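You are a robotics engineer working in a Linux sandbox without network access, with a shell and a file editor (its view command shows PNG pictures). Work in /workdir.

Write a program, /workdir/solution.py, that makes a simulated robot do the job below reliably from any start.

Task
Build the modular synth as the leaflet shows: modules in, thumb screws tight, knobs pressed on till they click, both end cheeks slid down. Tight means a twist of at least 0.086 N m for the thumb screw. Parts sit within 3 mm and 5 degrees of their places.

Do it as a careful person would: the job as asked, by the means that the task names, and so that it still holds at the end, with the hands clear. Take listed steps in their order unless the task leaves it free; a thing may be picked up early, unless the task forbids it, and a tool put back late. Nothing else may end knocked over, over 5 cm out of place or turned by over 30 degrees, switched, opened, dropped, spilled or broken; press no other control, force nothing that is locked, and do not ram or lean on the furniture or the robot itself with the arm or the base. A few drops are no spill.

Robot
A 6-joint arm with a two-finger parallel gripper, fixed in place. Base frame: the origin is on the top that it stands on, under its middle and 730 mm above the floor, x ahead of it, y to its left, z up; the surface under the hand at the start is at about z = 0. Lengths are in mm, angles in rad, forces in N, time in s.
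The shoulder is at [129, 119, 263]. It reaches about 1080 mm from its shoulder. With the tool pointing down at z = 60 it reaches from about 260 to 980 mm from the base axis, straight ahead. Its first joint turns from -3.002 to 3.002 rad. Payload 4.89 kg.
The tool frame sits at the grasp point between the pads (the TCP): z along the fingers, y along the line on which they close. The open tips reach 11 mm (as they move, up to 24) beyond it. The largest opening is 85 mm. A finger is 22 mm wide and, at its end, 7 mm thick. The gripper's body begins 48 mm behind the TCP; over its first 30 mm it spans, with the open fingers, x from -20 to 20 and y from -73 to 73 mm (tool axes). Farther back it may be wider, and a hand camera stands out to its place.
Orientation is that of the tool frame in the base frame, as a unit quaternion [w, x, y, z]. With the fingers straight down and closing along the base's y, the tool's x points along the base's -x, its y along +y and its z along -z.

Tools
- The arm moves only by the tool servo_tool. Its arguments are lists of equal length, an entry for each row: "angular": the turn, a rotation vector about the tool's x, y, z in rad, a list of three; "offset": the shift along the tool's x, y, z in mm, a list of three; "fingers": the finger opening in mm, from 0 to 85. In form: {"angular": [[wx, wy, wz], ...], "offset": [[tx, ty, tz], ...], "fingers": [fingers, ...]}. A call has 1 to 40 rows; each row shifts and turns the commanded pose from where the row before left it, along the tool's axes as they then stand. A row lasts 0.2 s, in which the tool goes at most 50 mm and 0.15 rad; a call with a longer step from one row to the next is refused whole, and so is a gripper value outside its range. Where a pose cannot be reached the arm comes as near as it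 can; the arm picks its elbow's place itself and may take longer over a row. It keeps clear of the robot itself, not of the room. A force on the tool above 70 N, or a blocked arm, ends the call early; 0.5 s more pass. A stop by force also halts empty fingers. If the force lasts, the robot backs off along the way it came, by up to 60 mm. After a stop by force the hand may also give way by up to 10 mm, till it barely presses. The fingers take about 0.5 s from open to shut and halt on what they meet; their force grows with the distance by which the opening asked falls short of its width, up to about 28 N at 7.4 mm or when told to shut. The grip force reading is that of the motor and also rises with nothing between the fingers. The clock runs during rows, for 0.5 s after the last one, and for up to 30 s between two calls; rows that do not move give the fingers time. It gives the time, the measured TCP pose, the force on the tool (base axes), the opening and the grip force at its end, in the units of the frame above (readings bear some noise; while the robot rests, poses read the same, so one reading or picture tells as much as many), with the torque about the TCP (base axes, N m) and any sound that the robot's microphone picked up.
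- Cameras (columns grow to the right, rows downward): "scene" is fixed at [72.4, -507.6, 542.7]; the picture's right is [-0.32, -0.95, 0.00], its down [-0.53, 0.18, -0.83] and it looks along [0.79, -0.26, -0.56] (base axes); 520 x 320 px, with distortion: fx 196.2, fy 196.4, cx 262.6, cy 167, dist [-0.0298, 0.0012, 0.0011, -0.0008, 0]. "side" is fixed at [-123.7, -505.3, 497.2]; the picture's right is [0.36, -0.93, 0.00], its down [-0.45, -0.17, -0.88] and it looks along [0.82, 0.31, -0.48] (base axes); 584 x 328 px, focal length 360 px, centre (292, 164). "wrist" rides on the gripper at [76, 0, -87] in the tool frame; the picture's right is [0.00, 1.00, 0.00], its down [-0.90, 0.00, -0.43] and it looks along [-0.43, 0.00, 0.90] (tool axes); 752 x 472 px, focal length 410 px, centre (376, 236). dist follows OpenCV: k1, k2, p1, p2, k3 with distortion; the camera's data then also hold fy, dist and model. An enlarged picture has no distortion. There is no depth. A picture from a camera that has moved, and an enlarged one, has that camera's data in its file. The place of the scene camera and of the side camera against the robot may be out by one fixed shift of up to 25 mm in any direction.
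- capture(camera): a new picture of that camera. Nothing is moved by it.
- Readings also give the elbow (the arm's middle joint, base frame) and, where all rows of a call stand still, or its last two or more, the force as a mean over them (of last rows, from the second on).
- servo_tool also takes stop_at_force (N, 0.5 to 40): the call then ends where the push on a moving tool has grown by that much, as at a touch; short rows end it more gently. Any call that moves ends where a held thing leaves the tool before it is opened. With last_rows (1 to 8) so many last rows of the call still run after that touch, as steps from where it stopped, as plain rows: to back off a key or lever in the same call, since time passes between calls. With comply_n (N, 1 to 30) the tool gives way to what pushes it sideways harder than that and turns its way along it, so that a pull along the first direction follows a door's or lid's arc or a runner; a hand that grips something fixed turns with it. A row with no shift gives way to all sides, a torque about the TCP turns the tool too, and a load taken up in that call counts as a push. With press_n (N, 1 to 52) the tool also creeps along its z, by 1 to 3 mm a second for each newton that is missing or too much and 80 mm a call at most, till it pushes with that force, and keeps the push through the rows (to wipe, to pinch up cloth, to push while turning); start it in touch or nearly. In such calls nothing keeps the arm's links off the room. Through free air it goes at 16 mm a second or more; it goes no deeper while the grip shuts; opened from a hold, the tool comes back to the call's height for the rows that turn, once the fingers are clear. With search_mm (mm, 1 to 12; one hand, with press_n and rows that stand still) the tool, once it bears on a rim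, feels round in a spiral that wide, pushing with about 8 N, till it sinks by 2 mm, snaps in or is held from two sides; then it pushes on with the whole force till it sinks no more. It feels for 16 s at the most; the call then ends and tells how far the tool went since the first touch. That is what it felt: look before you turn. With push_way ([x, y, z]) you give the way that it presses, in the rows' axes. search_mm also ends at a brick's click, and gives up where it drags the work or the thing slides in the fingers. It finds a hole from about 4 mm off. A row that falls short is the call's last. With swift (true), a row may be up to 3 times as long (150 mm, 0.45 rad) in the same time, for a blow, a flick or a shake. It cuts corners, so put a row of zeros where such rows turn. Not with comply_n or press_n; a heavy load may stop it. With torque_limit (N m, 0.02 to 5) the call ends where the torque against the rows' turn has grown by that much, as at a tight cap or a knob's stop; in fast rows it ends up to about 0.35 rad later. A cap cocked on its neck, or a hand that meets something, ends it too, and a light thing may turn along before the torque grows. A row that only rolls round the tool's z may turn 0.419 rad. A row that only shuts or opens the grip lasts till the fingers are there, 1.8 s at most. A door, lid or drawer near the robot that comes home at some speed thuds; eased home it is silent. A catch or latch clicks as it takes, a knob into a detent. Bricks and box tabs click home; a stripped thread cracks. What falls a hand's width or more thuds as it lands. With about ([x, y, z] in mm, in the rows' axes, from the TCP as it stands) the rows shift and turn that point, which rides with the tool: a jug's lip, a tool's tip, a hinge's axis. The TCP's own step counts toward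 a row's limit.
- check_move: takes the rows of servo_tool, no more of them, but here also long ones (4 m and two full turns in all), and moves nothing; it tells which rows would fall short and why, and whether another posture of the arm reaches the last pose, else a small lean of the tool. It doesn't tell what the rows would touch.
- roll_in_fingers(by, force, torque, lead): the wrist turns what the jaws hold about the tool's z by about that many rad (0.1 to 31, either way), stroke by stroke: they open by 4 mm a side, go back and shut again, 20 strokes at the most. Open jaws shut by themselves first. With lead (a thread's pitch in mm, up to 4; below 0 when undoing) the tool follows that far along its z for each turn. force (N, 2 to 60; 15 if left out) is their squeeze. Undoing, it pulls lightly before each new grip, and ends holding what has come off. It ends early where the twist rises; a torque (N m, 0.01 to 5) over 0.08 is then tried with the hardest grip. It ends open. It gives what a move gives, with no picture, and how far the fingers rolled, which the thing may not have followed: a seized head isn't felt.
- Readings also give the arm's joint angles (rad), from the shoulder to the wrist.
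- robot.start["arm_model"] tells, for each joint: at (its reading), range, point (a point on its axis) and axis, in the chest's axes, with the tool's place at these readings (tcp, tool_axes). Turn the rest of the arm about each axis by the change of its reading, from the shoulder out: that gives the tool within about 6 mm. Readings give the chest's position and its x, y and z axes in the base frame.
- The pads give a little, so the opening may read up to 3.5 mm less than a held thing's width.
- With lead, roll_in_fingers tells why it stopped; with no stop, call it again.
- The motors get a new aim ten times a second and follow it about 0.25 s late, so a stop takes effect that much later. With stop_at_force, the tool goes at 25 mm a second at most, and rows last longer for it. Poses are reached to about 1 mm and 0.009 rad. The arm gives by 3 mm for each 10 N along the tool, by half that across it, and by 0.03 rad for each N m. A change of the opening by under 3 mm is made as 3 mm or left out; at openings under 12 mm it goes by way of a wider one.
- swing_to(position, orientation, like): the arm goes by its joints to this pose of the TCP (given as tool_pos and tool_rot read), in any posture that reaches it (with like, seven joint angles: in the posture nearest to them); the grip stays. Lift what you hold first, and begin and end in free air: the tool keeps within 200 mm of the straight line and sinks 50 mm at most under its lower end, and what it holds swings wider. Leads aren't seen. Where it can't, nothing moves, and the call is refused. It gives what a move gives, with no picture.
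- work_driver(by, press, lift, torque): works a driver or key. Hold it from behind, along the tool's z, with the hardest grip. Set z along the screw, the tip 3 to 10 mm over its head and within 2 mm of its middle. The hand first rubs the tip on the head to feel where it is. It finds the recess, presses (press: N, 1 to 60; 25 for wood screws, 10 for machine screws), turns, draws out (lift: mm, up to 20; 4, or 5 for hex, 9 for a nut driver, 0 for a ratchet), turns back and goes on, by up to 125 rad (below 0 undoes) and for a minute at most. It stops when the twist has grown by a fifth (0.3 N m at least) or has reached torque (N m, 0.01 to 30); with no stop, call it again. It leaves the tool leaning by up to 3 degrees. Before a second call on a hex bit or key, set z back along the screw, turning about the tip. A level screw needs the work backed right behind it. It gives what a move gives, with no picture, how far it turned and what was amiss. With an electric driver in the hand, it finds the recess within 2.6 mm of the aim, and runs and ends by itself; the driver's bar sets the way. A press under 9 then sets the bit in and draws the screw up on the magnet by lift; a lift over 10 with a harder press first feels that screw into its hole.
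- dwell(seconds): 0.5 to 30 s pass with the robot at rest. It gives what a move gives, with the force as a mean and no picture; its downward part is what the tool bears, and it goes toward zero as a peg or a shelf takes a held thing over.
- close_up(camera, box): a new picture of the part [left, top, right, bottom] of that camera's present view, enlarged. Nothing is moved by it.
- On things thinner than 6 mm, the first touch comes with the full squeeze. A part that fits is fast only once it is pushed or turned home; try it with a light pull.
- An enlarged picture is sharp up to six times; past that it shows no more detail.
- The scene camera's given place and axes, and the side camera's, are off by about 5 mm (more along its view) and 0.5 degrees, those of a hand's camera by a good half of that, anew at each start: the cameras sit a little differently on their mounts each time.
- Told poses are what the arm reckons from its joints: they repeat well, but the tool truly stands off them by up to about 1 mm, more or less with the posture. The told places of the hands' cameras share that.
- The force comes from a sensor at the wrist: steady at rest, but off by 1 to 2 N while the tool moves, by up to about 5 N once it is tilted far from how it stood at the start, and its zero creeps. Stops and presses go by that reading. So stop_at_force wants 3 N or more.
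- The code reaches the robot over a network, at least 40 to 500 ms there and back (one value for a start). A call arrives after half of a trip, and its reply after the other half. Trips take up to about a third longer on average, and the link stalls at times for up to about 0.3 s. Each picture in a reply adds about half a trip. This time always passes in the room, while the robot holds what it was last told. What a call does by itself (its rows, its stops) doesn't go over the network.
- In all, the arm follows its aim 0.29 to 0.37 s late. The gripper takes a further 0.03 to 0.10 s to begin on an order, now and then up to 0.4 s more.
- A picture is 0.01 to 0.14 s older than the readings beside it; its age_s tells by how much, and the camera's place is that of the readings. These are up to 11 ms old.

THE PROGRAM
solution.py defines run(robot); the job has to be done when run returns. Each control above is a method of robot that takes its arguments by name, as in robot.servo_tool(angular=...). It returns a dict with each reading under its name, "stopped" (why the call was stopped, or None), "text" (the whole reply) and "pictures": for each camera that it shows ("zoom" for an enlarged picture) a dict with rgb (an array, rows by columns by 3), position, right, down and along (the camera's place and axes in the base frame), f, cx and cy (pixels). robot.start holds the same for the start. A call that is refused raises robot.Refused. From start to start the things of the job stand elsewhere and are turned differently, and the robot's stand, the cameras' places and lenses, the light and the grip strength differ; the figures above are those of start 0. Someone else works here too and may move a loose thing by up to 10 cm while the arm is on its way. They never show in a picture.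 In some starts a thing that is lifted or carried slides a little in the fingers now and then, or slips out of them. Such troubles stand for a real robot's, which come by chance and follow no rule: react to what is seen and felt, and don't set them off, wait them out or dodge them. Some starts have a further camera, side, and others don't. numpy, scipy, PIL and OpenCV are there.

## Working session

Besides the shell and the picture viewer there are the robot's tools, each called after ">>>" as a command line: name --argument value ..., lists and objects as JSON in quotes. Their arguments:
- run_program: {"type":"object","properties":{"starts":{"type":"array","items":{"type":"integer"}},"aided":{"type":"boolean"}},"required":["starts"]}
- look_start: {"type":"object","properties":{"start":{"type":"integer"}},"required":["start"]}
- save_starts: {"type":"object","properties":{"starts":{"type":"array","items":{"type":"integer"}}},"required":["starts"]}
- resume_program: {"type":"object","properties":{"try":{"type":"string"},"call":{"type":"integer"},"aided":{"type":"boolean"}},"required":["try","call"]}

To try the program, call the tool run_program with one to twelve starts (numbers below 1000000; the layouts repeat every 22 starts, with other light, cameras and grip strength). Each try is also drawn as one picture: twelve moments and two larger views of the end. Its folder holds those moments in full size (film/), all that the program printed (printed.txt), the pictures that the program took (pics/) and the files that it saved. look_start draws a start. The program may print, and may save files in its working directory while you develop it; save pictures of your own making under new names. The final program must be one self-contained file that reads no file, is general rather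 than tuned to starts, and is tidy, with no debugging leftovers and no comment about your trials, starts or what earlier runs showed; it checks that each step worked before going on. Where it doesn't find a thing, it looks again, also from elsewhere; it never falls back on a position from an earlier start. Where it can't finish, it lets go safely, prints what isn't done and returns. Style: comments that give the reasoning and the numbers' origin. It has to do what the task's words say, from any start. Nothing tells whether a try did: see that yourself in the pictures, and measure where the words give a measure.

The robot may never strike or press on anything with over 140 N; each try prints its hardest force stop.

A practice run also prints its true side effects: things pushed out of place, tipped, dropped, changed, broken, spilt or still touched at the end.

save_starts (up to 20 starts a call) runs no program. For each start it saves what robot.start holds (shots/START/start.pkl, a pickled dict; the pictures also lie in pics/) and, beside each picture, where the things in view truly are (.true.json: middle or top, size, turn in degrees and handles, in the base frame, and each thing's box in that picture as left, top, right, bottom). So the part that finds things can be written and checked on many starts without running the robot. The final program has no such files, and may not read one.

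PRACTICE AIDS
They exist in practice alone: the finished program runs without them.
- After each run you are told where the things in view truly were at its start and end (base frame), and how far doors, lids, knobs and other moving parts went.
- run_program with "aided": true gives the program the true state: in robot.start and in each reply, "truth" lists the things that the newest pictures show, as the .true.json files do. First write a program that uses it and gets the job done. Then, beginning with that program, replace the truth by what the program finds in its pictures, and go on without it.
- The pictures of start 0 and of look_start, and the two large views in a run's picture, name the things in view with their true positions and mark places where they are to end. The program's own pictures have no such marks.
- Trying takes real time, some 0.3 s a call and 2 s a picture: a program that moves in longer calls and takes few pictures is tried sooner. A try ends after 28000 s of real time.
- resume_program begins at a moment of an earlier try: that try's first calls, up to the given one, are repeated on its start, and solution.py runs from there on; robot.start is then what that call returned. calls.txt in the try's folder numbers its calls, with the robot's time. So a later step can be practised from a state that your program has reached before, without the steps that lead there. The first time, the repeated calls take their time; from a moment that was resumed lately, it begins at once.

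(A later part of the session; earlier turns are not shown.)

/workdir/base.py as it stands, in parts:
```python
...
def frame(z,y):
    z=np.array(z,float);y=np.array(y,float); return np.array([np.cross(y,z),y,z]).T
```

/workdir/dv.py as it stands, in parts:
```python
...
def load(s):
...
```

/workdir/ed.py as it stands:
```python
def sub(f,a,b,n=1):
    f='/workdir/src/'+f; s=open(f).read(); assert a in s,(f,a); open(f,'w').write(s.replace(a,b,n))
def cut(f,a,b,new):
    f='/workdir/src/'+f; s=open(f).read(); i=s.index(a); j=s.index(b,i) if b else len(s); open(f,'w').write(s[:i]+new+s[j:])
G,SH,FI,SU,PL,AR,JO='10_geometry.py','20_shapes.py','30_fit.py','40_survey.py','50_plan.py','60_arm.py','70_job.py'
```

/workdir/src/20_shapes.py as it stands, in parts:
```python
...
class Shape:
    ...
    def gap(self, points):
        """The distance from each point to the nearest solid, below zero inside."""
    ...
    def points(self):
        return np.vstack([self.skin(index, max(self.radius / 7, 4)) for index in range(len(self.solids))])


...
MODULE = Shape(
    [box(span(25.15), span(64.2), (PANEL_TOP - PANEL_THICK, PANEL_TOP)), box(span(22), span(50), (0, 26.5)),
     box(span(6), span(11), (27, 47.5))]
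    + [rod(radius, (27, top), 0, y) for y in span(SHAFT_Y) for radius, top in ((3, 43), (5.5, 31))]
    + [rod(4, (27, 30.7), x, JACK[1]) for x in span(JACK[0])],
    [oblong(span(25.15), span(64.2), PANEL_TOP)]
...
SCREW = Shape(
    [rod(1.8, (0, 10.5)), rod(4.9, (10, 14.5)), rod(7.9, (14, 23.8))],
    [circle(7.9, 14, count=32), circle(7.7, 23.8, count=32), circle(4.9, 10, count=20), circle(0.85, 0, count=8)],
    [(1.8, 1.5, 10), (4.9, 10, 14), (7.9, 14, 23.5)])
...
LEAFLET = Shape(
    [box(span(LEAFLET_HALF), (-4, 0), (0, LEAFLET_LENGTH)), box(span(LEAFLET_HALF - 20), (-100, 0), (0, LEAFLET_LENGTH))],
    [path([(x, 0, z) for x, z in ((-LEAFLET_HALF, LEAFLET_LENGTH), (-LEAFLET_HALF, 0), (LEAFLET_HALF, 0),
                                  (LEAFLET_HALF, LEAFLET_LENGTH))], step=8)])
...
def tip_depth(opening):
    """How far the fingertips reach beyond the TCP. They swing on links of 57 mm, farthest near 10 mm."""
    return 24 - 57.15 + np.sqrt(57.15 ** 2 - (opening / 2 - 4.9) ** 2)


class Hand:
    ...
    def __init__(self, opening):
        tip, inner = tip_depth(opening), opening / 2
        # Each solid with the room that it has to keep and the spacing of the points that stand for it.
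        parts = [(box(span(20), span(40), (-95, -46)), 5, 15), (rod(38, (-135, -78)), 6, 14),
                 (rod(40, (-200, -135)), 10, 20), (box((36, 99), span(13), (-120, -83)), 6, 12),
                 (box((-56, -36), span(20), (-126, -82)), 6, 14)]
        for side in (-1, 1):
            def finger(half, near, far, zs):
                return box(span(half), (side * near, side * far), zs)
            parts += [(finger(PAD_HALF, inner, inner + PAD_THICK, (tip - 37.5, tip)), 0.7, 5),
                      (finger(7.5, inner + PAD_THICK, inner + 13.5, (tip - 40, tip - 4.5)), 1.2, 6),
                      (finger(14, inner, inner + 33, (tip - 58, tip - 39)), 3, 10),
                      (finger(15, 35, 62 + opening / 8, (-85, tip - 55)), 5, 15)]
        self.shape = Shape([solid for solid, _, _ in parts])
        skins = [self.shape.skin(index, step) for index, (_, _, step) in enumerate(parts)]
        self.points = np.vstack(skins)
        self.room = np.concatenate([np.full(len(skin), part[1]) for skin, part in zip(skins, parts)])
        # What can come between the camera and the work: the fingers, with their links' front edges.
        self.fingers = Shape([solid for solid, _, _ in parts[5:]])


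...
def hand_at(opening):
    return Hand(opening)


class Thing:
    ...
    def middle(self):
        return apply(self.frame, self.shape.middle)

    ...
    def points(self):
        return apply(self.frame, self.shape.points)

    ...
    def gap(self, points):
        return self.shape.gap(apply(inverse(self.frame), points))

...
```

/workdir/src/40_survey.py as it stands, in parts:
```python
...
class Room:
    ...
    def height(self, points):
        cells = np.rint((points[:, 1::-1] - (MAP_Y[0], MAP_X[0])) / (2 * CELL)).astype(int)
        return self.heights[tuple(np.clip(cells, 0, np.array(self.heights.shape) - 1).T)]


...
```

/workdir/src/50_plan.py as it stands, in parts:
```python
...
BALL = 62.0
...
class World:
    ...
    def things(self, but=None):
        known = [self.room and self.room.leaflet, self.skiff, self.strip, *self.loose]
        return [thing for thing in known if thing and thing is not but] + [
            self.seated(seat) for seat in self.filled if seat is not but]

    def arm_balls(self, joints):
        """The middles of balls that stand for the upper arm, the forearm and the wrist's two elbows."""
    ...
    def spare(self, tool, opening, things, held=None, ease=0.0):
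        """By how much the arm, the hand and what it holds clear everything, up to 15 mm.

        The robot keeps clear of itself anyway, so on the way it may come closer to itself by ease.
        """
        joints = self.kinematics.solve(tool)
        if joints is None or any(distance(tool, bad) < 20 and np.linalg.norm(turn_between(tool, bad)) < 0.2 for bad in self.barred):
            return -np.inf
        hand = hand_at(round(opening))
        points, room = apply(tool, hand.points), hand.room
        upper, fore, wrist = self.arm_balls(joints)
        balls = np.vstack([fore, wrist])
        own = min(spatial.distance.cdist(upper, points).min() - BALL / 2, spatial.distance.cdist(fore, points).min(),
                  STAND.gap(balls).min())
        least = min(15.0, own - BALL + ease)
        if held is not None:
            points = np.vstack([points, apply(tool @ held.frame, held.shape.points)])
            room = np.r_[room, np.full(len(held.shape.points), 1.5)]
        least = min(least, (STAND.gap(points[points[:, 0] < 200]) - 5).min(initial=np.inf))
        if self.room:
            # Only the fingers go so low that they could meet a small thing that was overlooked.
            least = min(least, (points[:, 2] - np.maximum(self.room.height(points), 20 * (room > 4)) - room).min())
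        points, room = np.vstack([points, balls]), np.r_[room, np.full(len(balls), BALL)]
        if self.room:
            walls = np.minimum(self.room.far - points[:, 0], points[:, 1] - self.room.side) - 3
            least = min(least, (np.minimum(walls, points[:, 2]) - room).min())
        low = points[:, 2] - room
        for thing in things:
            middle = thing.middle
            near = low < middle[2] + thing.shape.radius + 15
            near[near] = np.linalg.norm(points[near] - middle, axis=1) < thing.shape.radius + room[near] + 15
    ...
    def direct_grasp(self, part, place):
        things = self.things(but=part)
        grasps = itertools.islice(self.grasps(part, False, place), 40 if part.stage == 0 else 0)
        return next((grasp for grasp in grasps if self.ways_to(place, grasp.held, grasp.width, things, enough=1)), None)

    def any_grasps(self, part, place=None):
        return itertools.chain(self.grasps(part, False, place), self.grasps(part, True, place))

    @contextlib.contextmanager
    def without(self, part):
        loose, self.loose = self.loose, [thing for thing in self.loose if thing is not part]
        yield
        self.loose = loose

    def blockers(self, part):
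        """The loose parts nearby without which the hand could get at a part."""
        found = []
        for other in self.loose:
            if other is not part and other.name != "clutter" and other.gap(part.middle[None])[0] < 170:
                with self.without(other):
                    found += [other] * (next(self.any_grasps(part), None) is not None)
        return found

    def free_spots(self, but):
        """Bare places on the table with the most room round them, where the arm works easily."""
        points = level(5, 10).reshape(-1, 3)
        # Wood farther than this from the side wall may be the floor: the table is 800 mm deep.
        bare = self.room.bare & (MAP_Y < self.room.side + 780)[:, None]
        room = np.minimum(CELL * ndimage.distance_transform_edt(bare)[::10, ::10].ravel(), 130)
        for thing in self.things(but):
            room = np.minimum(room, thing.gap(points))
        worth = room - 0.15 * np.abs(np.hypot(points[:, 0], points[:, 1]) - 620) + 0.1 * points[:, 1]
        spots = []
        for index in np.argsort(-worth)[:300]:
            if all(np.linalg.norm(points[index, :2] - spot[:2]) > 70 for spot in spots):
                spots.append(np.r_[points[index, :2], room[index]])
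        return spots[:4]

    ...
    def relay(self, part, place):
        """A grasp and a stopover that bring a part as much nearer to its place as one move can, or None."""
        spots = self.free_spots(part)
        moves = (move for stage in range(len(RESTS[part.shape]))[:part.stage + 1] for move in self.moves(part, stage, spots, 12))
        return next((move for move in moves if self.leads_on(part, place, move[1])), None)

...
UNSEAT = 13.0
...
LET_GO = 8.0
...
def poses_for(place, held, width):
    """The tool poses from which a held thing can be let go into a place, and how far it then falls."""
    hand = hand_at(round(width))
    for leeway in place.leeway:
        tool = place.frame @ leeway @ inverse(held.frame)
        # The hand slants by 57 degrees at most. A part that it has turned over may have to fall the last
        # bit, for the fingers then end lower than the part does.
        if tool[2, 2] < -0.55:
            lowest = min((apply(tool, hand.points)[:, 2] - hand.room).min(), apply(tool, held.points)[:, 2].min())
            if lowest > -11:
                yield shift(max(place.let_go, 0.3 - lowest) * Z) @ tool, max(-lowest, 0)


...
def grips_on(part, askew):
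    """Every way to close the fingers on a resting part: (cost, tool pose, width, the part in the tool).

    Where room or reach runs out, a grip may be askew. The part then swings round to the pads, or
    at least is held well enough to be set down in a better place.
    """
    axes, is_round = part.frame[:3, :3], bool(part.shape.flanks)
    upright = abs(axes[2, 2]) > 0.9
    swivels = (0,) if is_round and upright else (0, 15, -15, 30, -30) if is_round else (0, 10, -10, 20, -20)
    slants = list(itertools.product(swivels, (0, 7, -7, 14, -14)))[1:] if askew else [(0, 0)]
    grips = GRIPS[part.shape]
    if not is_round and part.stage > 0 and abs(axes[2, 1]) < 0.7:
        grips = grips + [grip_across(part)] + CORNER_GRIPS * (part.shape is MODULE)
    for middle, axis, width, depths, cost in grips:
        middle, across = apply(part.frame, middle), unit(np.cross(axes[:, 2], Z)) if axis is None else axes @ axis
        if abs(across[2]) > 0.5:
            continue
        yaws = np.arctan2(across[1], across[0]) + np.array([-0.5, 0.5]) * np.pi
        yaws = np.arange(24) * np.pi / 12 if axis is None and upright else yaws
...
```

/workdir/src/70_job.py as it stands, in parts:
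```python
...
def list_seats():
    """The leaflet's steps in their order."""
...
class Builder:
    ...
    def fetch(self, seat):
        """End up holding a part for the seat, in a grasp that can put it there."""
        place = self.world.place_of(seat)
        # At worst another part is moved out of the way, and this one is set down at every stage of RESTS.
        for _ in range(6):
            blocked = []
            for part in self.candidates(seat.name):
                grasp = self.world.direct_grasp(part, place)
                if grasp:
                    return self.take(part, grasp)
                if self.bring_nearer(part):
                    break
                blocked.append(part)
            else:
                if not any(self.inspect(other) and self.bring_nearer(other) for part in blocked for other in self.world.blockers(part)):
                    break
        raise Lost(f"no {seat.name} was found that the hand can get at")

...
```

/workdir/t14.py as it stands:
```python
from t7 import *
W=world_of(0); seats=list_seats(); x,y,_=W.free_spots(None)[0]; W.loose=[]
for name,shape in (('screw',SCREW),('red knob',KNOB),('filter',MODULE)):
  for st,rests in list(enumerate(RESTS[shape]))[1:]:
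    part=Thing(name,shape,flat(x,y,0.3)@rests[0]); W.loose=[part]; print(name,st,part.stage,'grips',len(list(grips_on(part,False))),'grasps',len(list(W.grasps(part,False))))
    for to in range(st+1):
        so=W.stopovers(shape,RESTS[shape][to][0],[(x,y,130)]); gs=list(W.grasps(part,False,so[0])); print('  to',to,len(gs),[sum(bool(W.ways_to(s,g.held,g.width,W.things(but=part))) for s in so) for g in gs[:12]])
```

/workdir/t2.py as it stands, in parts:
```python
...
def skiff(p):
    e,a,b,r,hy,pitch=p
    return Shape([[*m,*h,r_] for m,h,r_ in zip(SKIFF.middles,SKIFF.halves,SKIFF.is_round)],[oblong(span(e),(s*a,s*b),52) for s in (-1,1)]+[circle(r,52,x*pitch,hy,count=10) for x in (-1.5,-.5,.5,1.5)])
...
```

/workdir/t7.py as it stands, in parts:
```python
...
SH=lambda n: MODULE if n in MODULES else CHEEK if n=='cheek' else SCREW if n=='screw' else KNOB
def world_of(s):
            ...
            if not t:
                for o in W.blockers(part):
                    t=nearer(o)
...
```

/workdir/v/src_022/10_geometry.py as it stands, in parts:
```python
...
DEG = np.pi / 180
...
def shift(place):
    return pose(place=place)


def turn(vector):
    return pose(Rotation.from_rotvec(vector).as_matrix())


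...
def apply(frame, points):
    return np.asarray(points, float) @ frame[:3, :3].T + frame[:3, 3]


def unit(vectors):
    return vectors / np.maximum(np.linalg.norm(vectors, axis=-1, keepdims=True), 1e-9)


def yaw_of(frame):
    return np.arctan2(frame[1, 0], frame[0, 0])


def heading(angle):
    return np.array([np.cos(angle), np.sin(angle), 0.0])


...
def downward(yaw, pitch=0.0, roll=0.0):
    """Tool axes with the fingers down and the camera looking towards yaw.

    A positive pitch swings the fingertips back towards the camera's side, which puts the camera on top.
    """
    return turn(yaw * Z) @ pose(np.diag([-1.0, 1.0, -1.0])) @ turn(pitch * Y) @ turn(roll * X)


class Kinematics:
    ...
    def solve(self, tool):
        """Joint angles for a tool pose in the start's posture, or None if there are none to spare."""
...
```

```bash
cd /workdir && cat > /tmp/e.py <<'EOF'
from ed import *
cut(PL,'    @contextlib.contextmanager','    def free_spots','''    @contextlib.contextmanager
    def without(self, *parts):
        loose, self.loose = self.loose, [thing for thing in self.loose if thing not in parts]
        yield
        self.loose = loose

    def blockers(self, part, place):
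        """The loose parts nearby without which a part could be brought nearer to its place."""
        def in_the_way(*others):
            with self.without(*others):
                return self.relay(part, place) is not None

        # The hand and its camera take up about 170 mm round a part.
        gaps = {other: other.gap(part.points).min() for other in self.loose if other is not part and other.name != "clutter"}
        near = sorted((other for other in gaps if gaps[other] < 170), key=gaps.get)
        if not near or not in_the_way(*near):
            return []
        return [other for other in near if in_the_way(other)] or near

''')
sub(JO,'self.world.blockers(part)','self.world.blockers(part, place)')
sub(SH,'''        self.room = np.concatenate([np.full(len(skin), part[1]) for skin, part in zip(skins, parts)])
''','''        self.room = np.concatenate([np.full(len(skin), part[1]) for skin, part in zip(skins, parts)])
        # Only the fingers may go so low that they could meet a small thing that was overlooked.
        self.floor = self.room + 20 * (self.room > 4)
''')
sub(PL,'''        points, room = apply(tool, hand.points), hand.room
''','''        points, room = apply(tool, hand.points), hand.room
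''')
sub(PL,'''        least = min(15.0, own - BALL + ease)
''','''        least = min(15.0, own - BALL + ease, (points[:, 2] - hand.floor).min())
''')
sub(PL,'''            # Only the fingers go so low that they could meet a small thing that was overlooked.
            least = min(least, (points[:, 2] - np.maximum(self.room.height(points), 20 * (room > 4)) - room).min())
''','''            least = min(least, (points[:, 2] - self.room.height(points) - room).min())
''')
sub(PL,'''    hand = hand_at(round(width))
    for leeway''','''    hands = [hand_at(round(opening)) for opening in (width, width + LET_GO)]
    for leeway''')
sub(PL,'''            lowest = min((apply(tool, hand.points)[:, 2] - hand.room).min(), apply(tool, held.points)[:, 2].min())
''','''            lowest = min(apply(tool, held.points)[:, 2].min(), *((apply(tool, hand.points)[:, 2] - hand.floor).min() for hand in hands))
''')
EOF
python /tmp/e.py 2>&1 || PYTHONPATH=. python /tmp/e.py; sed -i 's/W.blockers(part)/W.blockers(part,place)/' t7.py t13.py; OMP_NUM_THREADS=1 python t14.py
```

```text
screw 1 1 grips 264 grasps 187
  to 0 14 [6, 7, 7, 6, 6, 7, 6, 6, 6, 7, 7, 6]
  to 1 187 [1, 1, 1, 1, 1, 1, 1, 1, 1, 1, 1, 1]
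red knob 1 1 grips 66 grasps 52
  to 0 4 [1, 1, 1, 1]
  to 1 52 [8, 8, 8, 8, 8, 8, 8, 8, 8, 8, 8, 8]
red knob 2 2 grips 528 grasps 376
  to 0 0 []
  to 1 48 [6, 6, 6, 6, 6, 6, 5, 6, 7, 7, 6, 6]
  to 2 376 [1, 1, 1, 1, 1, 1, 1, 1, 1, 1, 1, 1]
filter 1 1 grips 176 grasps 66
  to 0 10 [8, 6, 8, 6, 8, 7, 8, 7, 7, 7]
  to 1 66 [8, 8, 8, 8, 8, 8, 8, 8, 8, 8, 8, 8]
filter 2 2 grips 154 grasps 31
  to 0 0 []
  to 1 20 [8, 7, 8, 8, 7, 7, 6, 8, 7, 7, 7, 8]
  to 2 31 [8, 8, 8, 8, 8, 8, 8, 8, 8, 8, 8, 8]
```

```bash
cd /workdir && (OMP_NUM_THREADS=1 timeout 550 python t13.py 0 1 2 3 > v/t13a.txt 2>&1 &) ; OMP_NUM_THREADS=1 timeout 500 python t13.py 4 5 6 7 > v/t13b.txt 2>&1; cat v/t13a.txt v/t13b.txt
```

```text
0 fil83:35/48d1>s0 ok(1s)
0 scr180:54/38d11>s0 ok(1s)
0 scr180:54/38d10>s0 ok(1s)
0 scr180:54/36d8>s0 ok(1s)
0 red90:35/55d8>s0 ok(1s)
0 whi180:0/0d1>s2 35/55d9>s1 37a/55d8>s0 ok(5s)
0 che180:35a/55d1>s1 35/55d4>s0 ok(3s)
0 che90:35/55d1>s1 35/55d4>s0 ok(1s)
1 fil134:28a/41d15>s1 35/48d1>s0 ok(4s)
1 env134:12/36d11>s1 35/48d1>s0 ok(3s)
1 amp134:12/36d11>s1 35/48d1>s0 ok(2s)
1 scr180:54/36d8>s0 ok(1s)
1 scr180:54/36d7>s0 ok(1s)
1 scr180:54/37d10>s0 ok(1s)
1 blu90:35/55d8>s0 ok(1s)
1 che90:FAIL[ 939. -424.](0s)
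2 osc134:0/34d12>s1 35/48d1>s0 ok(2s)
2 amp180:FAIL[782. -55.](132s)
2 scr180:0/0d1>s1 54/39d11>s0 ok(2s)
2 scr180:54/38d10>s0 ok(1s)
2 scr180:54/36d7>s0 ok(1s)
2 red180:54/37d9>s1 35/55d8>s0 ok(2s)
2 yel90:35a/55d8>s0 ok(1s)
2 whi90:54/36d6>s0 ok(1s)
2 che180:36a/55d1>s1 35/55d4>s0 ok(4s)
3 fil180:FAIL[ 945. -326.](90s)
3 env83:0/0d1>s1 35/48d1>s0 ok(3s)
3 scr180:54/38d10>s0 ok(1s)
3 scr180:54/37d9>s0 ok(1s)
3 scr180:54/38d11>s0 ok(1s)
3 yel180:35/55d9>s1 35a/55d8>s0 ok(3s)
3 che90:FAIL[ 914. -547.](1s)
3 che90:35/55d1>s1 35/55d4>s0 ok(1s)
4 fil180:FAIL[926. -77.](149s)
4 amp180:FAIL[ 847. -212.](152s)
4 scr180:54/39d11>s0 ok(1s)
4 scr180:14a/0d1>s1 54/39d11>s0 ok(3s)
4 red180:35/55d9>s1 35/55d8>s0 ok(2s)
4 yel90:12/12d1>s1 35/55d8>s0 ok(2s)
4 blu180:54/37d9>s1 35/55d8>s0 ok(3s)
4 whi180:35/55d11>s1 35/55d8>s0 ok(2s)
4 che90:35/55d1>s1 35/55d4>s0 ok(1s)
4 che180:35/55d1>s1 35/55d4>s0 ok(3s)
5 fil134:24a/41d15>s1 35/48d1>s0 ok(6s)
5 env83:12/12d1>s1 35/48d1>s0 ok(4s)
5 scr180:54/38d10>s0 ok(1s)
5 scr180:54/38d11>s0 ok(1s)
5 scr180:0/0d1>s1 54/39d11>s0 ok(2s)
5 scr180:FAIL[ 878. -538.](2s)
5 yel180:54/37d9>s1 35a/55d8>s0 ok(3s)
5 yel180:35/55d11>s1 35a/55d8>s0 ok(3s)
5 blu180:35/55d11>s1 35a/55d8>s0 ok(3s)
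5 whi180:35/55d10>s1 35a/55d8>s0 ok(3s)
5 che90:35/55d1>s1 35/55d4>s0 ok(1s)
6 osc83:35/48d1>s0 ok(1s)
6 env83:35/35d1>s1 35/48d1>s0 ok(2s)
6 amp83:35/48d1>s0 ok(2s)
6 scr180:0/0d1>s1 54/36d8>s0 ok(2s)
6 scr180:0/0d1>s1 54/36d8>s0 ok(2s)
6 whi90:35/55d8>s0 ok(2s)
7 fil134:0/35d12>s1 35/48d1>s0 ok(2s)
7 red90:35a/55d8>s0 ok(2s)
7 blu180:35/55d10>s1 35/55d8>s0 ok(2s)
7 whi180:35/55d9>s1 35/55d8>s0 ok(2s)
7 whi180:35/55d10>s1 35/55d8>s0 ok(2s)
7 che90:35a/55d1>s1 35/55d4>s0 ok(1s)
```

```bash
cd /workdir && cat > t15.py <<'EOF'
from t7 import *
W=world_of(5); seats=list_seats()
for p in W.loose: print(p.name,p.middle,np.round(yaw_of(p.frame)/DEG),p.frame[:3,2])
print(W.room.far,W.room.side,W.room.leaflet.frame[:3,3],W.skiff.frame[:3,3],W.strip.frame[:3,3],yaw_of(W.strip.frame)/DEG)
EOF
python t15.py; ls runs/011_start5/pics | head -40
```

```text
white knob [ 929.47 -263.15    8.5 ] 0.0 [0. 0. 1.]
cheek [ 890.9  -368.34   28.  ] 56.0 [0. 0. 1.]
oscillator [ 418.49 -180.37   23.75] 170.0 [0. 0. 1.]
red knob [ 776.36 -302.75    8.5 ] 0.0 [0. 0. 1.]
red knob [ 221.52 -365.84    8.5 ] 0.0 [0. 0. 1.]
yellow knob [ 838.17 -289.9     8.5 ] 0.0 [0. 0. 1.]
yellow knob [ 257.26 -316.15    8.5 ] 0.0 [0. 0. 1.]
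screw [ 502.51 -292.84    8.  ] 135.0 [-0.71  0.71  0.  ]
envelope [ 326.48 -188.55   23.75] 4.0 [0. 0. 1.]
white knob [ 363.86 -341.59    8.5 ] 0.0 [0. 0. 1.]
screw [ 458.98 -331.75    8.  ] -50.0 [ 0.64 -0.77  0.  ]
blue knob [885.9  -95.43   8.5 ] 0.0 [0. 0. 1.]
screw [ 782.63 -400.66    8.  ] 17.0 [0.95 0.3  0.  ]
blue knob [ 346.89 -283.19    8.5 ] 0.0 [0. 0. 1.]
cheek [ 344.38 -393.34   28.  ] 93.0 [0. 0. 1.]
amplifier [ 842.57 -193.77   23.75] 2.0 [0. 0. 1.]
screw [ 869.79 -537.25    8.  ] 89.0 [0.02 1.   0.  ]
filter [ 969.6  -105.43   23.75] 174.0 [0. 0. 1.]
white knob [ 121.56 -453.49    8.5 ] 0.0 [0. 0. 1.]
white knob [ 236.66 -280.89    8.5 ] 0.0 [0. 0. 1.]
1042.0 -646.0 [ 610.26 -446.18    0.  ] [ 635.96 -116.91   -0.06] [ 609.44 -368.14    0.  ] -0.11175558705707832
000_scene.json
000_scene.png
000_side.json
000_side.png
000_wrist.json
000_wrist.png
003_wrist.json
003_wrist.png
006_wrist.json
006_wrist.png
008_wrist.json
008_wrist.png
010_wrist.json
010_wrist.png
013_wrist.json
013_wrist.png
015_wrist.json
015_wrist.png
017_wrist.json
017_wrist.png
020_wrist.json
020_wrist.png
024_zoom.json
024_zoom.png
026_zoom.json
026_zoom.png
029_zoom.json
029_zoom.png
031_zoom.json
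031_zoom.png
034_zoom.json
034_zoom.png
037_zoom.json
037_zoom.png
039_zoom.json
039_zoom.png
041_zoom.json
041_zoom.png
045_zoom.json
045_zoom.png
```

```bash
cd /workdir && python - <<'EOF'
import cv2,numpy as np
ims=[cv2.imread(f'runs/011_start5/pics/{n}.png') for n in ('010_wrist','013_wrist','015_wrist','000_side')]
ims=[cv2.resize(i,(752,472)) for i in ims]
cv2.imwrite('v/a.png',np.vstack([np.hstack(ims[:2]),np.hstack(ims[2:])]))
EOF
```

```text
(no output)
```

View /workdir/v/a.png

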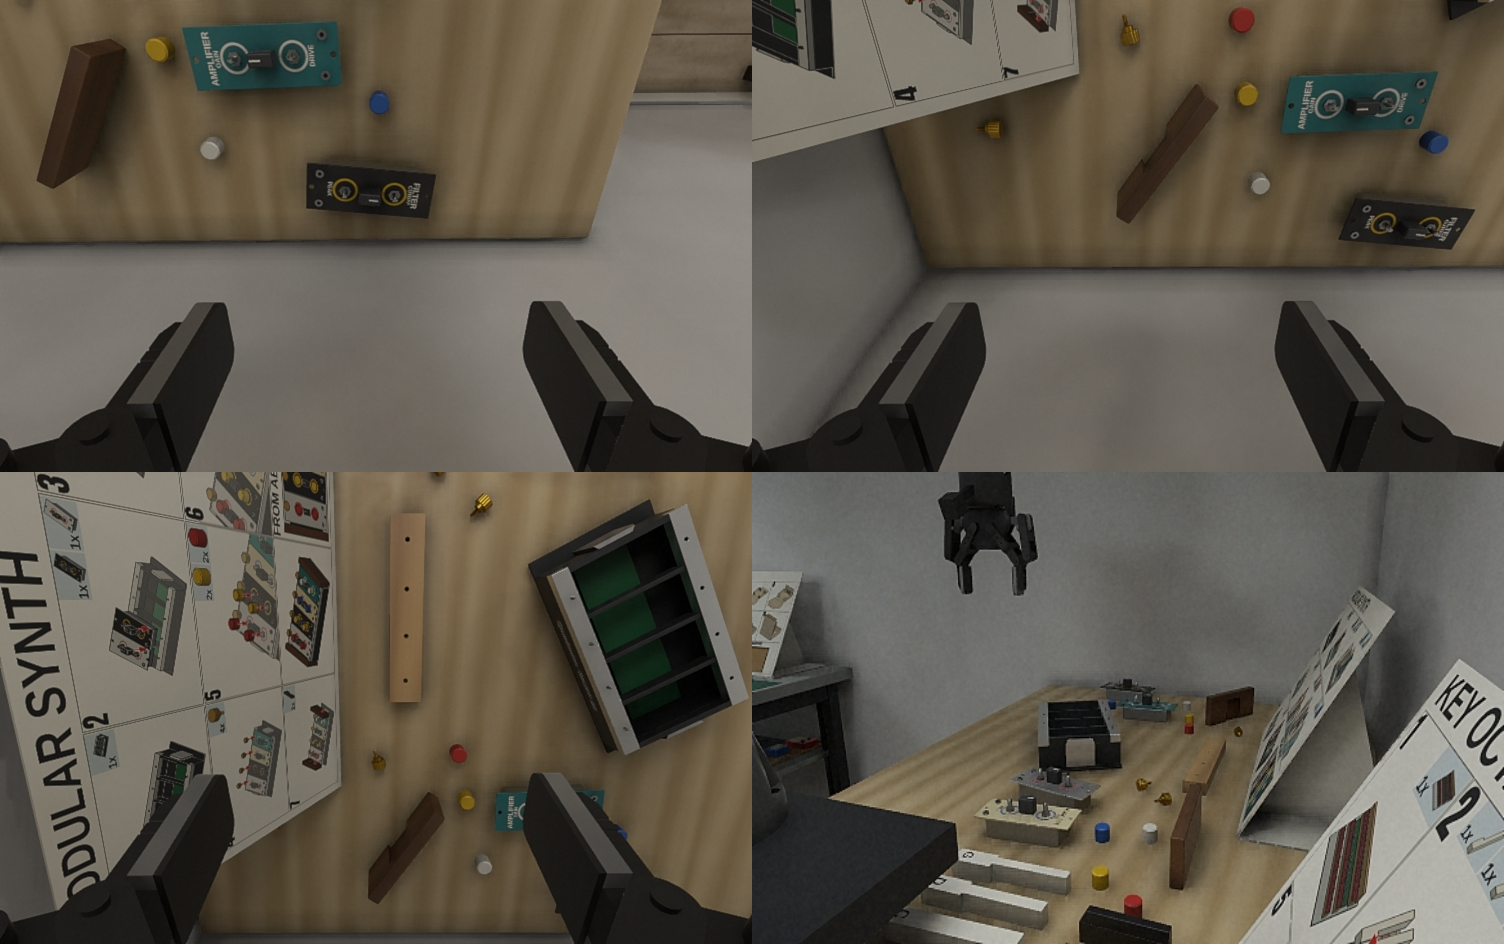

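```bash
cd /workdir && cat > t15.py <<'EOF'
from t7 import *
W=world_of(5); seats=list_seats()
part=next(p for p in W.loose if p.middle[1]<-530); W.loose=[p for p in W.loose if p.shape is not MODULE and (p.shape is not SCREW or p is part)]
print(W.kinematics.__dict__)
others=W.things(but=part)
for askew in (0,1):
    res=[]
    for cost,tool,width,held in grips_on(part,askew):
        j=W.kinematics.solve(tool)
        if j is None: continue
        res.append((W.spare(tool,width+6,others),W.spare(tool,width+6,[o for o in others if o.shape is not LEAFLET]),width,tool[:3,2],tool[:3,0],j))
    print(askew,len(res))
    for r in sorted(res,key=lambda r:-r[0])[:10]: print(*r)
EOF
python t15.py
```

```text
{'shoulder': array([ 60.1,   0. , 263.1]), 'upper': np.float64(425.0305569569215), 'fore': np.float64(391.9833133979387), 'link': np.float64(100.02250460764934), 'sideways': np.float64(134.010397944846), 'tool': np.float64(242.05678260379062), 'ranges': array([[-2.97,  2.97],
       [-1.66,  1.95],
       [ 0.03,  2.86],
       [-1.15,  4.76],
       [-2.97,  2.97],
       [-3.05,  3.05]])}
0 24
-5.5641799148840505 3.4713683287688637 16 [-0.01 -0.71 -0.71] [-0.01 -0.71  0.71] [-0.56  1.47  0.49  2.44  2.22 -2.27]
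-5.705029969874602 -0.5175865354704392 16 [-0.01 -0.57 -0.82] [ 0.02  0.82 -0.57] [-0.59  1.45  0.44  2.25  2.07  0.91]
-5.705029969874602 0.4985226567942107 16 [-0.01 -0.57 -0.82] [-0.02 -0.82  0.57] [-0.59  1.45  0.44  2.25  2.07 -2.23]
-6.180352993814154 3.5213990340608374 16 [-0.01 -0.41 -0.91] [ 0.02  0.91 -0.41] [-0.63  1.5   0.24  1.99  1.91  0.92]
-6.180352993814154 3.5213990340608374 16 [-0.01 -0.41 -0.91] [-0.02 -0.91  0.41] [-0.63  1.5   0.24  1.99  1.91 -2.23]
-6.259587825334904 1.0231439236082078 16 [-0.01 -0.57 -0.82] [ 0.02  0.82 -0.57] [-0.59  1.45  0.43  2.25  2.07  0.91]
-6.259587825334904 3.4985226567942105 16 [-0.01 -0.57 -0.82] [-0.02 -0.82  0.57] [-0.59  1.45  0.43  2.25  2.07 -2.24]
-6.311679316283232 -2.798035432118212 16 [-0.02 -0.81 -0.59] [-0.01 -0.59  0.81] [-0.53  1.55  0.45  2.59  2.35 -2.33]
-6.910823376595147 -3.6136573397278604 16 [-0.02 -0.81 -0.59] [-0.01 -0.59  0.81] [-0.53  1.54  0.46  2.59  2.35 -2.33]
-6.935814889921687 0.4713683287688639 16 [-0.01 -0.71 -0.71] [-0.01 -0.71  0.71] [-0.56  1.48  0.48  2.44  2.22 -2.27]
1 332
-0.015954718765865294 -0.015954718765865294 24 [ 0.81 -0.09 -0.58] [0.59 0.09 0.8 ] [-0.87  1.36  0.93  3.07  0.97  2.48]
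-0.015954718765865294 -0.015954718765865294 24 [ 0.76 -0.29 -0.58] [ 0.59 -0.07  0.8 ] [-0.82  1.34  1.    3.23  1.21  2.72]
-0.015954718765865294 -0.015954718765865294 24 [ 0.66 -0.48 -0.58] [ 0.55 -0.22  0.8 ] [-0.75  1.34  1.    3.29  1.48  2.92]
-0.015954718765879505 -0.015954718765879505 24 [ 0.8  -0.16 -0.58] [ 0.54 -0.26  0.8 ] [-0.86  1.35  0.95  3.13  1.04  2.86]
-0.5066840989409833 -0.5066840989409833 16 [-0.09 -0.81 -0.58] [ 0.09 -0.59  0.8 ] [-0.52  1.61  0.29  2.41  2.41 -2.36]
-0.5066840989409833 -0.5066840989409833 16 [ 0.12 -0.8  -0.58] [ 0.24 -0.55  0.8 ] [-0.55  1.48  0.64  2.85  2.24 -2.69]
-0.5066840989409833 -0.5066840989409833 16 [ 0.33 -0.74 -0.58] [ 0.37 -0.47  0.8 ] [-0.6   1.4   0.84  3.11  2.01 -2.95]
-0.5066840989409975 -0.5066840989409975 16 [ 0.06 -0.81 -0.58] [-0.11 -0.59  0.8 ] [-0.54  1.5   0.57  2.74  2.3  -2.3 ]
-0.5066840989409975 -0.5066840989409975 16 [ 0.26 -0.77 -0.58] [ 0.05 -0.59  0.8 ] [-0.59  1.42  0.79  3.05  2.09 -2.57]
-0.5066840989409975 -0.5066840989409975 16 [ 0.45 -0.67 -0.58] [ 0.2  -0.56  0.8 ] [-0.65  1.37  0.94  3.22  1.84 -2.79]
```

```bash
cd /workdir && cat >> t15.py <<'EOF'
print()
L=W.room.leaflet
def detail(tool,width):
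    h=hand_at(round(width)); pts=apply(tool,h.points); j=W.kinematics.solve(tool); u,f,w=W.arm_balls(j); b=np.vstack([f,w])
    g=L.gap(pts)-h.room; gb=L.gap(b)-BALL; fl=pts[:,2]-h.floor; cl=pts[:,2]-W.room.height(pts)-h.room
    return f'leaf hand {g.min():.1f} at {h.points[g.argmin()]} balls {gb.min():.1f} #{gb.argmin()} floor {fl.min():.1f} at {h.points[fl.argmin()]} clutter {cl.min():.1f} wall {(b[:,1]-W.room.side-3-BALL).min():.0f} ballz {(b[:,2]-BALL).min():.0f}'
res=[]
for askew in (0,1):
    for cost,tool,width,held in grips_on(part,askew):
        if W.kinematics.solve(tool) is not None: res.append((W.spare(tool,width+6,others),askew,width,tool))
res.sort(key=lambda r:-r[0])
for r in res[:30]: print(round(r[0],1),r[1],r[2],r[3][:3,2],r[3][:3,0],detail(r[3],r[2]+6))
EOF
python t15.py | tail -30
```

```text
-0.0 1 24 [ 0.81 -0.09 -0.58] [0.59 0.09 0.8 ] leaf hand -59.8 at [ -28.28   28.28 -135.  ] balls -110.4 #6 floor -0.0 at [-15.   -65.75 -31.9 ] clutter 0.7 wall 19 ballz 17
-0.0 1 24 [ 0.76 -0.29 -0.58] [ 0.59 -0.07  0.8 ] leaf hand -51.2 at [-56.  20. -93.] balls -85.4 #6 floor -0.0 at [-15.   -65.75 -31.9 ] clutter 0.7 wall 56 ballz 8
-0.0 1 24 [ 0.66 -0.48 -0.58] [ 0.55 -0.22  0.8 ] leaf hand -41.1 at [-15.    65.75 -85.  ] balls -57.4 #6 floor -0.0 at [-15.   -65.75 -31.9 ] clutter 0.7 wall 90 ballz 4
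-0.0 1 24 [ 0.8  -0.16 -0.58] [ 0.54 -0.26  0.8 ] leaf hand -54.6 at [ -21.08   31.62 -112.2 ] balls -106.0 #6 floor -0.0 at [-15.    65.75 -31.9 ] clutter 0.7 wall 30 ballz 13
-0.5 1 16 [-0.09 -0.81 -0.58] [ 0.09 -0.59  0.8 ] leaf hand -6.0 at [ 15.    64.75 -44.74] balls 22.8 #6 floor -0.5 at [-15.   -64.75 -31.33] clutter 0.6 wall 164 ballz 44
-0.5 1 16 [ 0.12 -0.8  -0.58] [ 0.24 -0.55  0.8 ] leaf hand -7.5 at [-15.    64.75 -44.74] balls 11.2 #6 floor -0.5 at [-15.   -64.75 -31.33] clutter 0.6 wall 161 ballz 22
-0.5 1 16 [ 0.33 -0.74 -0.58] [ 0.37 -0.47  0.8 ] leaf hand -19.6 at [-15.    64.75 -58.16] balls -4.7 #6 floor -0.5 at [-15.   -64.75 -31.33] clutter 0.6 wall 149 ballz 10
-0.5 1 16 [ 0.06 -0.81 -0.58] [-0.11 -0.59  0.8 ] leaf hand -5.5 at [ 15.    64.75 -44.74] balls 15.4 #6 floor -0.5 at [-15.    64.75 -31.33] clutter 0.6 wall 164 ballz 27
-0.5 1 16 [ 0.26 -0.77 -0.58] [ 0.05 -0.59  0.8 ] leaf hand -16.8 at [ 15.    64.75 -58.16] balls 0.7 #6 floor -0.5 at [-15.    64.75 -31.33] clutter 0.6 wall 153 ballz 13
-0.5 1 16 [ 0.45 -0.67 -0.58] [ 0.2  -0.56  0.8 ] leaf hand -27.7 at [-15.    64.75 -58.16] balls -18.9 #6 floor -0.5 at [-15.    64.75 -31.33] clutter 0.6 wall 134 ballz 6
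-0.7 1 24 [ 0.24 -0.01 -0.97] [-0.82  0.53 -0.21] leaf hand -16.0 at [ 67.5 -13.  -83. ] balls -56.3 #6 floor 0.9 at [ 11.  -22.   23.1] clutter 0.9 wall -1 ballz 180
-0.7 1 24 [ 0.24 -0.01 -0.97] [ 0.82 -0.53  0.21] leaf hand -19.7 at [-56.  20. -93.] balls -56.3 #6 floor 0.9 at [-11.   22.   23.1] clutter 0.9 wall -1 ballz 180
-1.0 1 24 [ 0.24 -0.   -0.97] [-0.84 -0.49 -0.21] leaf hand -55.2 at [  99.   13. -120.] balls -56.5 #6 floor 0.9 at [11.  22.  23.1] clutter 0.9 wall -1 ballz 180
-1.0 1 24 [ 0.24 -0.   -0.97] [0.84 0.49 0.21] leaf hand -25.4 at [ -56.  -20. -115.] balls -56.5 #6 floor 0.9 at [-11.  -22.   23.1] clutter 0.9 wall -1 ballz 180
-2.1 1 24 [ 0.58  0.04 -0.81] [-0.78 -0.26 -0.57] leaf hand -55.5 at [  67.5     4.33 -120.  ] balls -87.5 #6 floor 0.8 at [11.  22.  23.1] clutter 0.8 wall -2 ballz 114
-2.1 1 24 [ 0.58  0.04 -0.81] [0.78 0.26 0.57] leaf hand -55.1 at [ -56.      6.67 -126.  ] balls -87.5 #6 floor 0.8 at [-11.  -22.   23.1] clutter 0.8 wall -2 ballz 114
-2.4 1 24 [ 0.61  0.03 -0.79] [-0.75  0.36 -0.56] leaf hand -53.3 at [  17.89  -35.78 -135.  ] balls -90.2 #6 floor 1.1 at [ 11.  -22.   23.1] clutter 1.1 wall -2 ballz 109
-2.4 1 24 [ 0.61  0.03 -0.79] [ 0.75 -0.36  0.56] leaf hand -53.3 at [ -17.89   35.78 -135.  ] balls -90.2 #6 floor 1.1 at [-11.   22.   23.1] clutter 1.1 wall -2 ballz 109
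-4.2 1 16 [ 0.31  0.06 -0.95] [0.46 0.86 0.2 ] leaf hand -24.5 at [ -35.78  -17.89 -151.25] balls -61.4 #6 floor 1.0 at [-11.   -18.    23.67] clutter 1.0 wall -4 ballz 175
-4.2 1 16 [ 0.31  0.06 -0.95] [-0.46 -0.86 -0.2 ] leaf hand -29.6 at [  88.5   13.  -120. ] balls -61.4 #6 floor 1.0 at [11.   18.   23.67] clutter 1.0 wall -4 ballz 175
-4.4 1 16 [ 0.   -0.73 -0.69] [ 0.34 -0.65  0.69] leaf hand -4.4 at [ 15.    64.75 -58.16] balls 23.9 #6 floor 0.3 at [-15.   -64.75 -31.33] clutter 0.9 wall 149 ballz 73
-4.9 1 16 [ 0.03 -0.61 -0.79] [ 0.36  0.75 -0.56] leaf hand -4.9 at [  0.   -64.75 -44.74] balls 21.4 #6 floor 0.9 at [ 11.   -18.    23.67] clutter 0.9 wall 126 ballz 109
-4.9 1 16 [-0.11 -0.7  -0.7 ] [-0.28 -0.66  0.7 ] leaf hand -4.9 at [-15.    64.75 -31.33] balls 27.6 #6 floor 0.6 at [-11.    18.    23.67] clutter 0.6 wall 145 ballz 91
-5.1 1 16 [ 0.   -0.46 -0.89] [-0.53  0.75 -0.39] leaf hand -5.1 at [ 15.   -64.75 -71.58] balls 14.3 #6 floor 1.0 at [11.   18.   23.67] clutter 1.0 wall 98 ballz 148
-5.1 1 16 [ 0.   -0.46 -0.89] [ 0.53 -0.75  0.39] leaf hand -5.1 at [-15.    64.75 -71.58] balls 14.3 #6 floor 1.0 at [-11.   -18.    23.67] clutter 1.0 wall 98 ballz 148
-5.2 1 16 [-0.05 -0.6  -0.79] [ 0.33 -0.76  0.56] leaf hand -5.2 at [  0.    64.75 -58.16] balls 24.3 #6 floor 0.9 at [-11.   -18.    23.67] clutter 0.9 wall 125 ballz 120
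-5.2 1 16 [-0.05 -0.6  -0.79] [-0.33  0.76 -0.56] leaf hand -5.2 at [  0.   -64.75 -58.16] balls 24.3 #6 floor 0.9 at [11.   18.   23.67] clutter 0.9 wall 125 ballz 120
-5.3 1 16 [ 0.03 -0.61 -0.79] [-0.36 -0.75  0.56] leaf hand -5.3 at [ 88.5  13.  -83. ] balls 21.4 #6 floor 0.9 at [-11.    18.    23.67] clutter 0.9 wall 126 ballz 109
-5.5 1 16 [-0.06 -0.58 -0.81] [-0.29 -0.77  0.57] leaf hand -5.5 at [ 15.    64.75 -44.74] balls 22.4 #6 floor 0.7 at [-11.    18.    23.67] clutter 0.7 wall 120 ballz 125
-5.5 1 16 [-0.06 -0.58 -0.81] [ 0.29  0.77 -0.57] leaf hand -5.5 at [-15.   -64.75 -44.74] balls 22.4 #6 floor 0.7 at [ 11.   -18.    23.67] clutter 0.7 wall 120 ballz 125
```

```bash
cd /workdir && python - <<'EOF'
import json,glob
for f in sorted(glob.glob('shots/5/pics/*.true.json')):
    d=json.load(open(f)); d=d if isinstance(d,list) else d.get('things',d)
    print(f,[(t['name'][:12],t['centre']) for t in d if 'screw' in t['name']])
EOF
cat > t15.py <<'EOF'
from t7 import *
W=world_of(5); seats=list_seats()
part=next(p for p in W.loose if p.middle[1]<-530); W.loose=[p for p in W.loose if p.shape is not MODULE and (p.shape is not SCREW or p is part)]
others=W.things(but=part); L=W.room.leaflet
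head=apply(part.frame,(0,0,19)); res=[]
for yaw in np.arange(0,360,7.5):
  for pitch in range(-60,61,6):
    for roll in range(-21,22,3):
        R=turn(roll*DEG*heading(yaw*DEG))@downward(yaw*DEG,pitch*DEG)
        w=26; h=hand_at(w); tool=shift(head)@R@shift(-(tip_depth(w)-3)*Z); pts=apply(tool,h.points); tool=shift((1-(pts[:,2]).min())*Z)@tool
        j=W.kinematics.solve(tool)
        if j is None: continue
        pts=apply(tool,h.points); u,f,wr=W.arm_balls(j); b=np.vstack([f,wr])
        res.append((min((L.gap(pts)-h.room).min(),(L.gap(b)-BALL).min()),yaw,pitch,roll,(pts[:,2]-h.floor).min(),j[2]))
res.sort(key=lambda r:-r[0]); print(len(res))
for r in res[:40]: print(np.round(r,2))
EOF
python t15.py
```

```text
shots/5/pics/000_scene.true.json [('thumb screw', [783.0, -400.0, 8.0]), ('thumb screw', [459.0, -332.0, 8.0]), ('thumb screw', [503.0, -293.0, 8.0])]
shots/5/pics/000_side.true.json [('thumb screw', [783.0, -400.0, 8.0]), ('thumb screw', [459.0, -332.0, 8.0]), ('thumb screw', [503.0, -293.0, 8.0])]
shots/5/pics/000_wrist.true.json [('thumb screw', [783.0, -400.0, 8.0]), ('thumb screw', [459.0, -332.0, 8.0]), ('thumb screw', [503.0, -293.0, 8.0])]
4622
[  5.19 345.    -6.   -21.     0.3    0.27]
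[  4.08 150.    12.    18.     0.3    0.33]
[  4.08 330.   -12.   -18.     0.3    0.33]
[  3.7  150.    12.    21.     0.3    0.32]
[  3.7  330.   -12.   -21.     0.3    0.32]
[  3.49 157.5   12.    21.     0.3    0.45]
[  3.49 337.5  -12.   -21.     0.3    0.45]
[  2.31 165.     6.    21.     0.3    0.27]
[  1.55 352.5   -6.   -21.     0.3    0.41]
[  0.1  322.5  -12.   -15.     0.3    0.17]
[ -0.33 157.5   12.    18.     0.3    0.44]
[ -0.33 337.5  -12.   -18.     0.3    0.44]
[ -0.46 217.5  -18.    21.     0.3    0.25]
[ -0.63 345.    -6.   -18.     0.3    0.22]
[ -0.79 255.   -60.    12.   -25.     0.17]
[ -0.81  90.    60.     9.   -11.43   0.24]
[ -1.04   0.     0.   -21.     0.3    0.2 ]
[ -1.18  82.5   60.    -3.   -11.28   0.21]
[ -1.21  97.5   60.    18.   -15.12   0.32]
[ -1.43  75.    54.   -18.   -10.31   0.42]
[ -1.58  75.    60.   -18.   -15.12   0.22]
[ -1.62 150.    12.    15.     0.3    0.34]
[ -1.62 330.   -12.   -15.     0.3    0.34]
[ -1.64 270.   -60.   -12.   -25.     0.24]
[ -1.97  82.5   60.    -6.   -11.33   0.29]
[ -2.02 315.   -18.   -21.     0.3    0.3 ]
[ -2.07  75.    60.   -21.   -17.78   0.28]
[ -2.09 165.     6.    18.     0.3    0.22]
[-2.17 90.   54.    9.   -2.34  0.3 ]
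[ -2.23 277.5  -54.   -15.   -25.     0.42]
[ -2.25 262.5  -60.     0.   -25.     0.22]
[ -2.26 210.   -12.    21.     0.3    0.28]
[ -2.32  97.5   60.    21.   -17.78   0.24]
[ -2.36  97.5   54.    18.   -10.31   0.34]
[ -2.4  270.   -54.    -3.   -25.     0.46]
[ -2.44 255.   -60.    15.   -25.     0.25]
[-2.45 82.5  54.    0.    0.3   0.26]
[ -2.46 165.    12.    21.     0.3    0.54]
[ -2.46 345.   -12.   -21.     0.3    0.54]
[ -2.49  75.    54.   -21.   -13.06   0.47]
```

```bash
cd /workdir && cat > /tmp/e.py <<'EOF'
from ed import *
sub(PL,'''    slants = list(itertools.product(swivels, (0, 7, -7, 14, -14)))[1:] if askew else [(0, 0)]
''','''    rolls = (0, 7, -7, 14, -14) + (20, -20) * is_round
    slants = list(itertools.product(swivels, rolls))[1:] if askew else [(0, 0)]
''')
EOF
PYTHONPATH=. python /tmp/e.py; OMP_NUM_THREADS=1 python t7.py 5; cat > t15.py <<'EOF'
from t7 import *
W=world_of(5); seats=list_seats()
part=next(p for p in W.loose if p.middle[1]<-530); W.loose=[p for p in W.loose if p.shape is not MODULE and (p.shape is not SCREW or p is part)]
others=W.things(but=part); L=W.room.leaflet
def detail(tool,width):
    h=hand_at(round(width)); pts=apply(tool,h.points); j=W.kinematics.solve(tool); u,f,w=W.arm_balls(j); b=np.vstack([f,w])
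    g=L.gap(pts)-h.room; gb=L.gap(b)-BALL; fl=pts[:,2]-h.floor; cl=pts[:,2]-W.room.height(pts)-h.room
    return min(g.min(),gb.min(),fl.min()),f'leaf hand {g.min():.1f} at {h.points[g.argmin()]} balls {gb.min():.1f} #{gb.argmin()} floor {fl.min():.1f} clutter {cl.min():.1f} part {(part.gap(pts)-h.room).min():.1f} bend {j[2]:.2f}'
res=[]
for askew in (0,1):
    for cost,tool,width,held in grips_on(part,askew):
        if W.kinematics.solve(tool) is not None: res.append((*detail(tool,width+6),askew,width,tool))
res.sort(key=lambda r:-r[0])
for r in res[:8]: print(round(r[0],1),r[2],r[3],r[4][:3,2],r[4][:3,0],r[1])
print(len(list(W.any_grasps(part))))
EOF
python t15.py
```

```text
5 osc:0 fil:12a>0 env:0 amp:0 scr:35 scr:45 scr:24>54 scr:FAIL[ 870. -537.] red:0 red:24 yel:0 yel:24 blu:0 blu:0 whi:0 whi:0 che:12 che:0 7
1.5 1 24 [ 0.01 -0.39 -0.92] [-0.87  0.44 -0.2 ] leaf hand 6.1 at [ 31.62 -21.08 -78.  ] balls 2.9 #6 floor 1.5 clutter 1.5 part -1.1 bend 0.23
1.5 1 24 [ 0.01 -0.39 -0.92] [ 0.87 -0.44  0.2 ] leaf hand 6.1 at [-31.62  21.08 -78.  ] balls 2.9 #6 floor 1.5 clutter 1.5 part -1.1 bend 0.23
-4.3 1 24 [ 0.11 -0.38 -0.92] [-0.96  0.2  -0.2 ] leaf hand -4.3 at [ 36.05 -12.02 -78.  ] balls -2.1 #6 floor 1.5 clutter 1.5 part -0.9 bend 0.49
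-4.4 1 16 [ 0.   -0.73 -0.69] [ 0.34 -0.65  0.69] leaf hand -4.4 at [ 15.    64.75 -58.16] balls 23.9 #6 floor 0.3 clutter 0.9 part 1.3 bend 0.50
-4.9 1 16 [ 0.03 -0.61 -0.79] [ 0.36  0.75 -0.56] leaf hand -4.9 at [  0.   -64.75 -44.74] balls 21.4 #6 floor 0.9 clutter 0.9 part 1.2 bend 0.56
-4.9 1 16 [-0.11 -0.7  -0.7 ] [-0.28 -0.66  0.7 ] leaf hand -4.9 at [-15.    64.75 -31.33] balls 27.6 #6 floor 0.6 clutter 0.6 part 1.6 bend 0.26
-5.1 1 16 [ 0.   -0.46 -0.89] [-0.53  0.75 -0.39] leaf hand -5.1 at [ 15.   -64.75 -71.58] balls 14.3 #6 floor 1.0 clutter 1.0 part 1.0 bend 0.37
-5.1 1 16 [ 0.   -0.46 -0.89] [ 0.53 -0.75  0.39] leaf hand -5.1 at [-15.    64.75 -71.58] balls 14.3 #6 floor 1.0 clutter 1.0 part 1.0 bend 0.37
0
```

```bash
cd /workdir && cat >> t15.py <<'EOF'
for r in res[:2]:
    tool=r[4]; back=-tool[:3,2]
    print([round(W.spare(tool,24+e,others),1) for e in (16,10,6,0)],[round(W.spare(tool,24+e,others+[part]),1) for e in (16,10,6)])
    for way in (unit(back+Z),back,Z): print([round(W.spare(shift(f*way)@tool,34,others+[part]),1) for f in (8,20,35,55,85)],[round(W.spare(shift(UNSEAT*Z+f*way)@tool,24,others),1) for f in (0,15,35,70)])
EOF
python t15.py | tail -8
```

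```text
[np.float64(0.8), np.float64(1.2), np.float64(1.5), np.float64(2.1)] [np.float64(0.8), np.float64(0.7), np.float64(-1.1)]
[np.float64(2.4), np.float64(-1.2), np.float64(-1.0), np.float64(-1.3), np.float64(-1.2)] [np.float64(3.4), np.float64(-0.7), np.float64(-0.5), np.float64(0.4)]
[np.float64(3.7), np.float64(-1.4), np.float64(-1.4), np.float64(-0.9), np.float64(3.3)] [np.float64(3.4), np.float64(-0.7), np.float64(-0.7), np.float64(-0.3)]
[np.float64(0.9), np.float64(0.7), np.float64(-1.3), np.float64(-1.2), np.float64(-0.1)] [np.float64(3.4), np.float64(-0.7), np.float64(-0.6), np.float64(0.1)]
[np.float64(0.8), np.float64(1.2), np.float64(1.5), np.float64(2.1)] [np.float64(0.8), np.float64(0.7), np.float64(-1.1)]
[np.float64(2.4), np.float64(-1.2), np.float64(-1.0), -inf, -inf] [np.float64(3.4), np.float64(-0.7), np.float64(-0.5), -inf]
[np.float64(3.7), np.float64(-1.4), -inf, -inf, -inf] [np.float64(3.4), np.float64(-0.7), -inf, -inf]
[np.float64(0.9), np.float64(0.7), np.float64(-1.3), np.float64(-1.2), np.float64(-0.1)] [np.float64(3.4), np.float64(-0.7), np.float64(-0.6), np.float64(0.1)]
```

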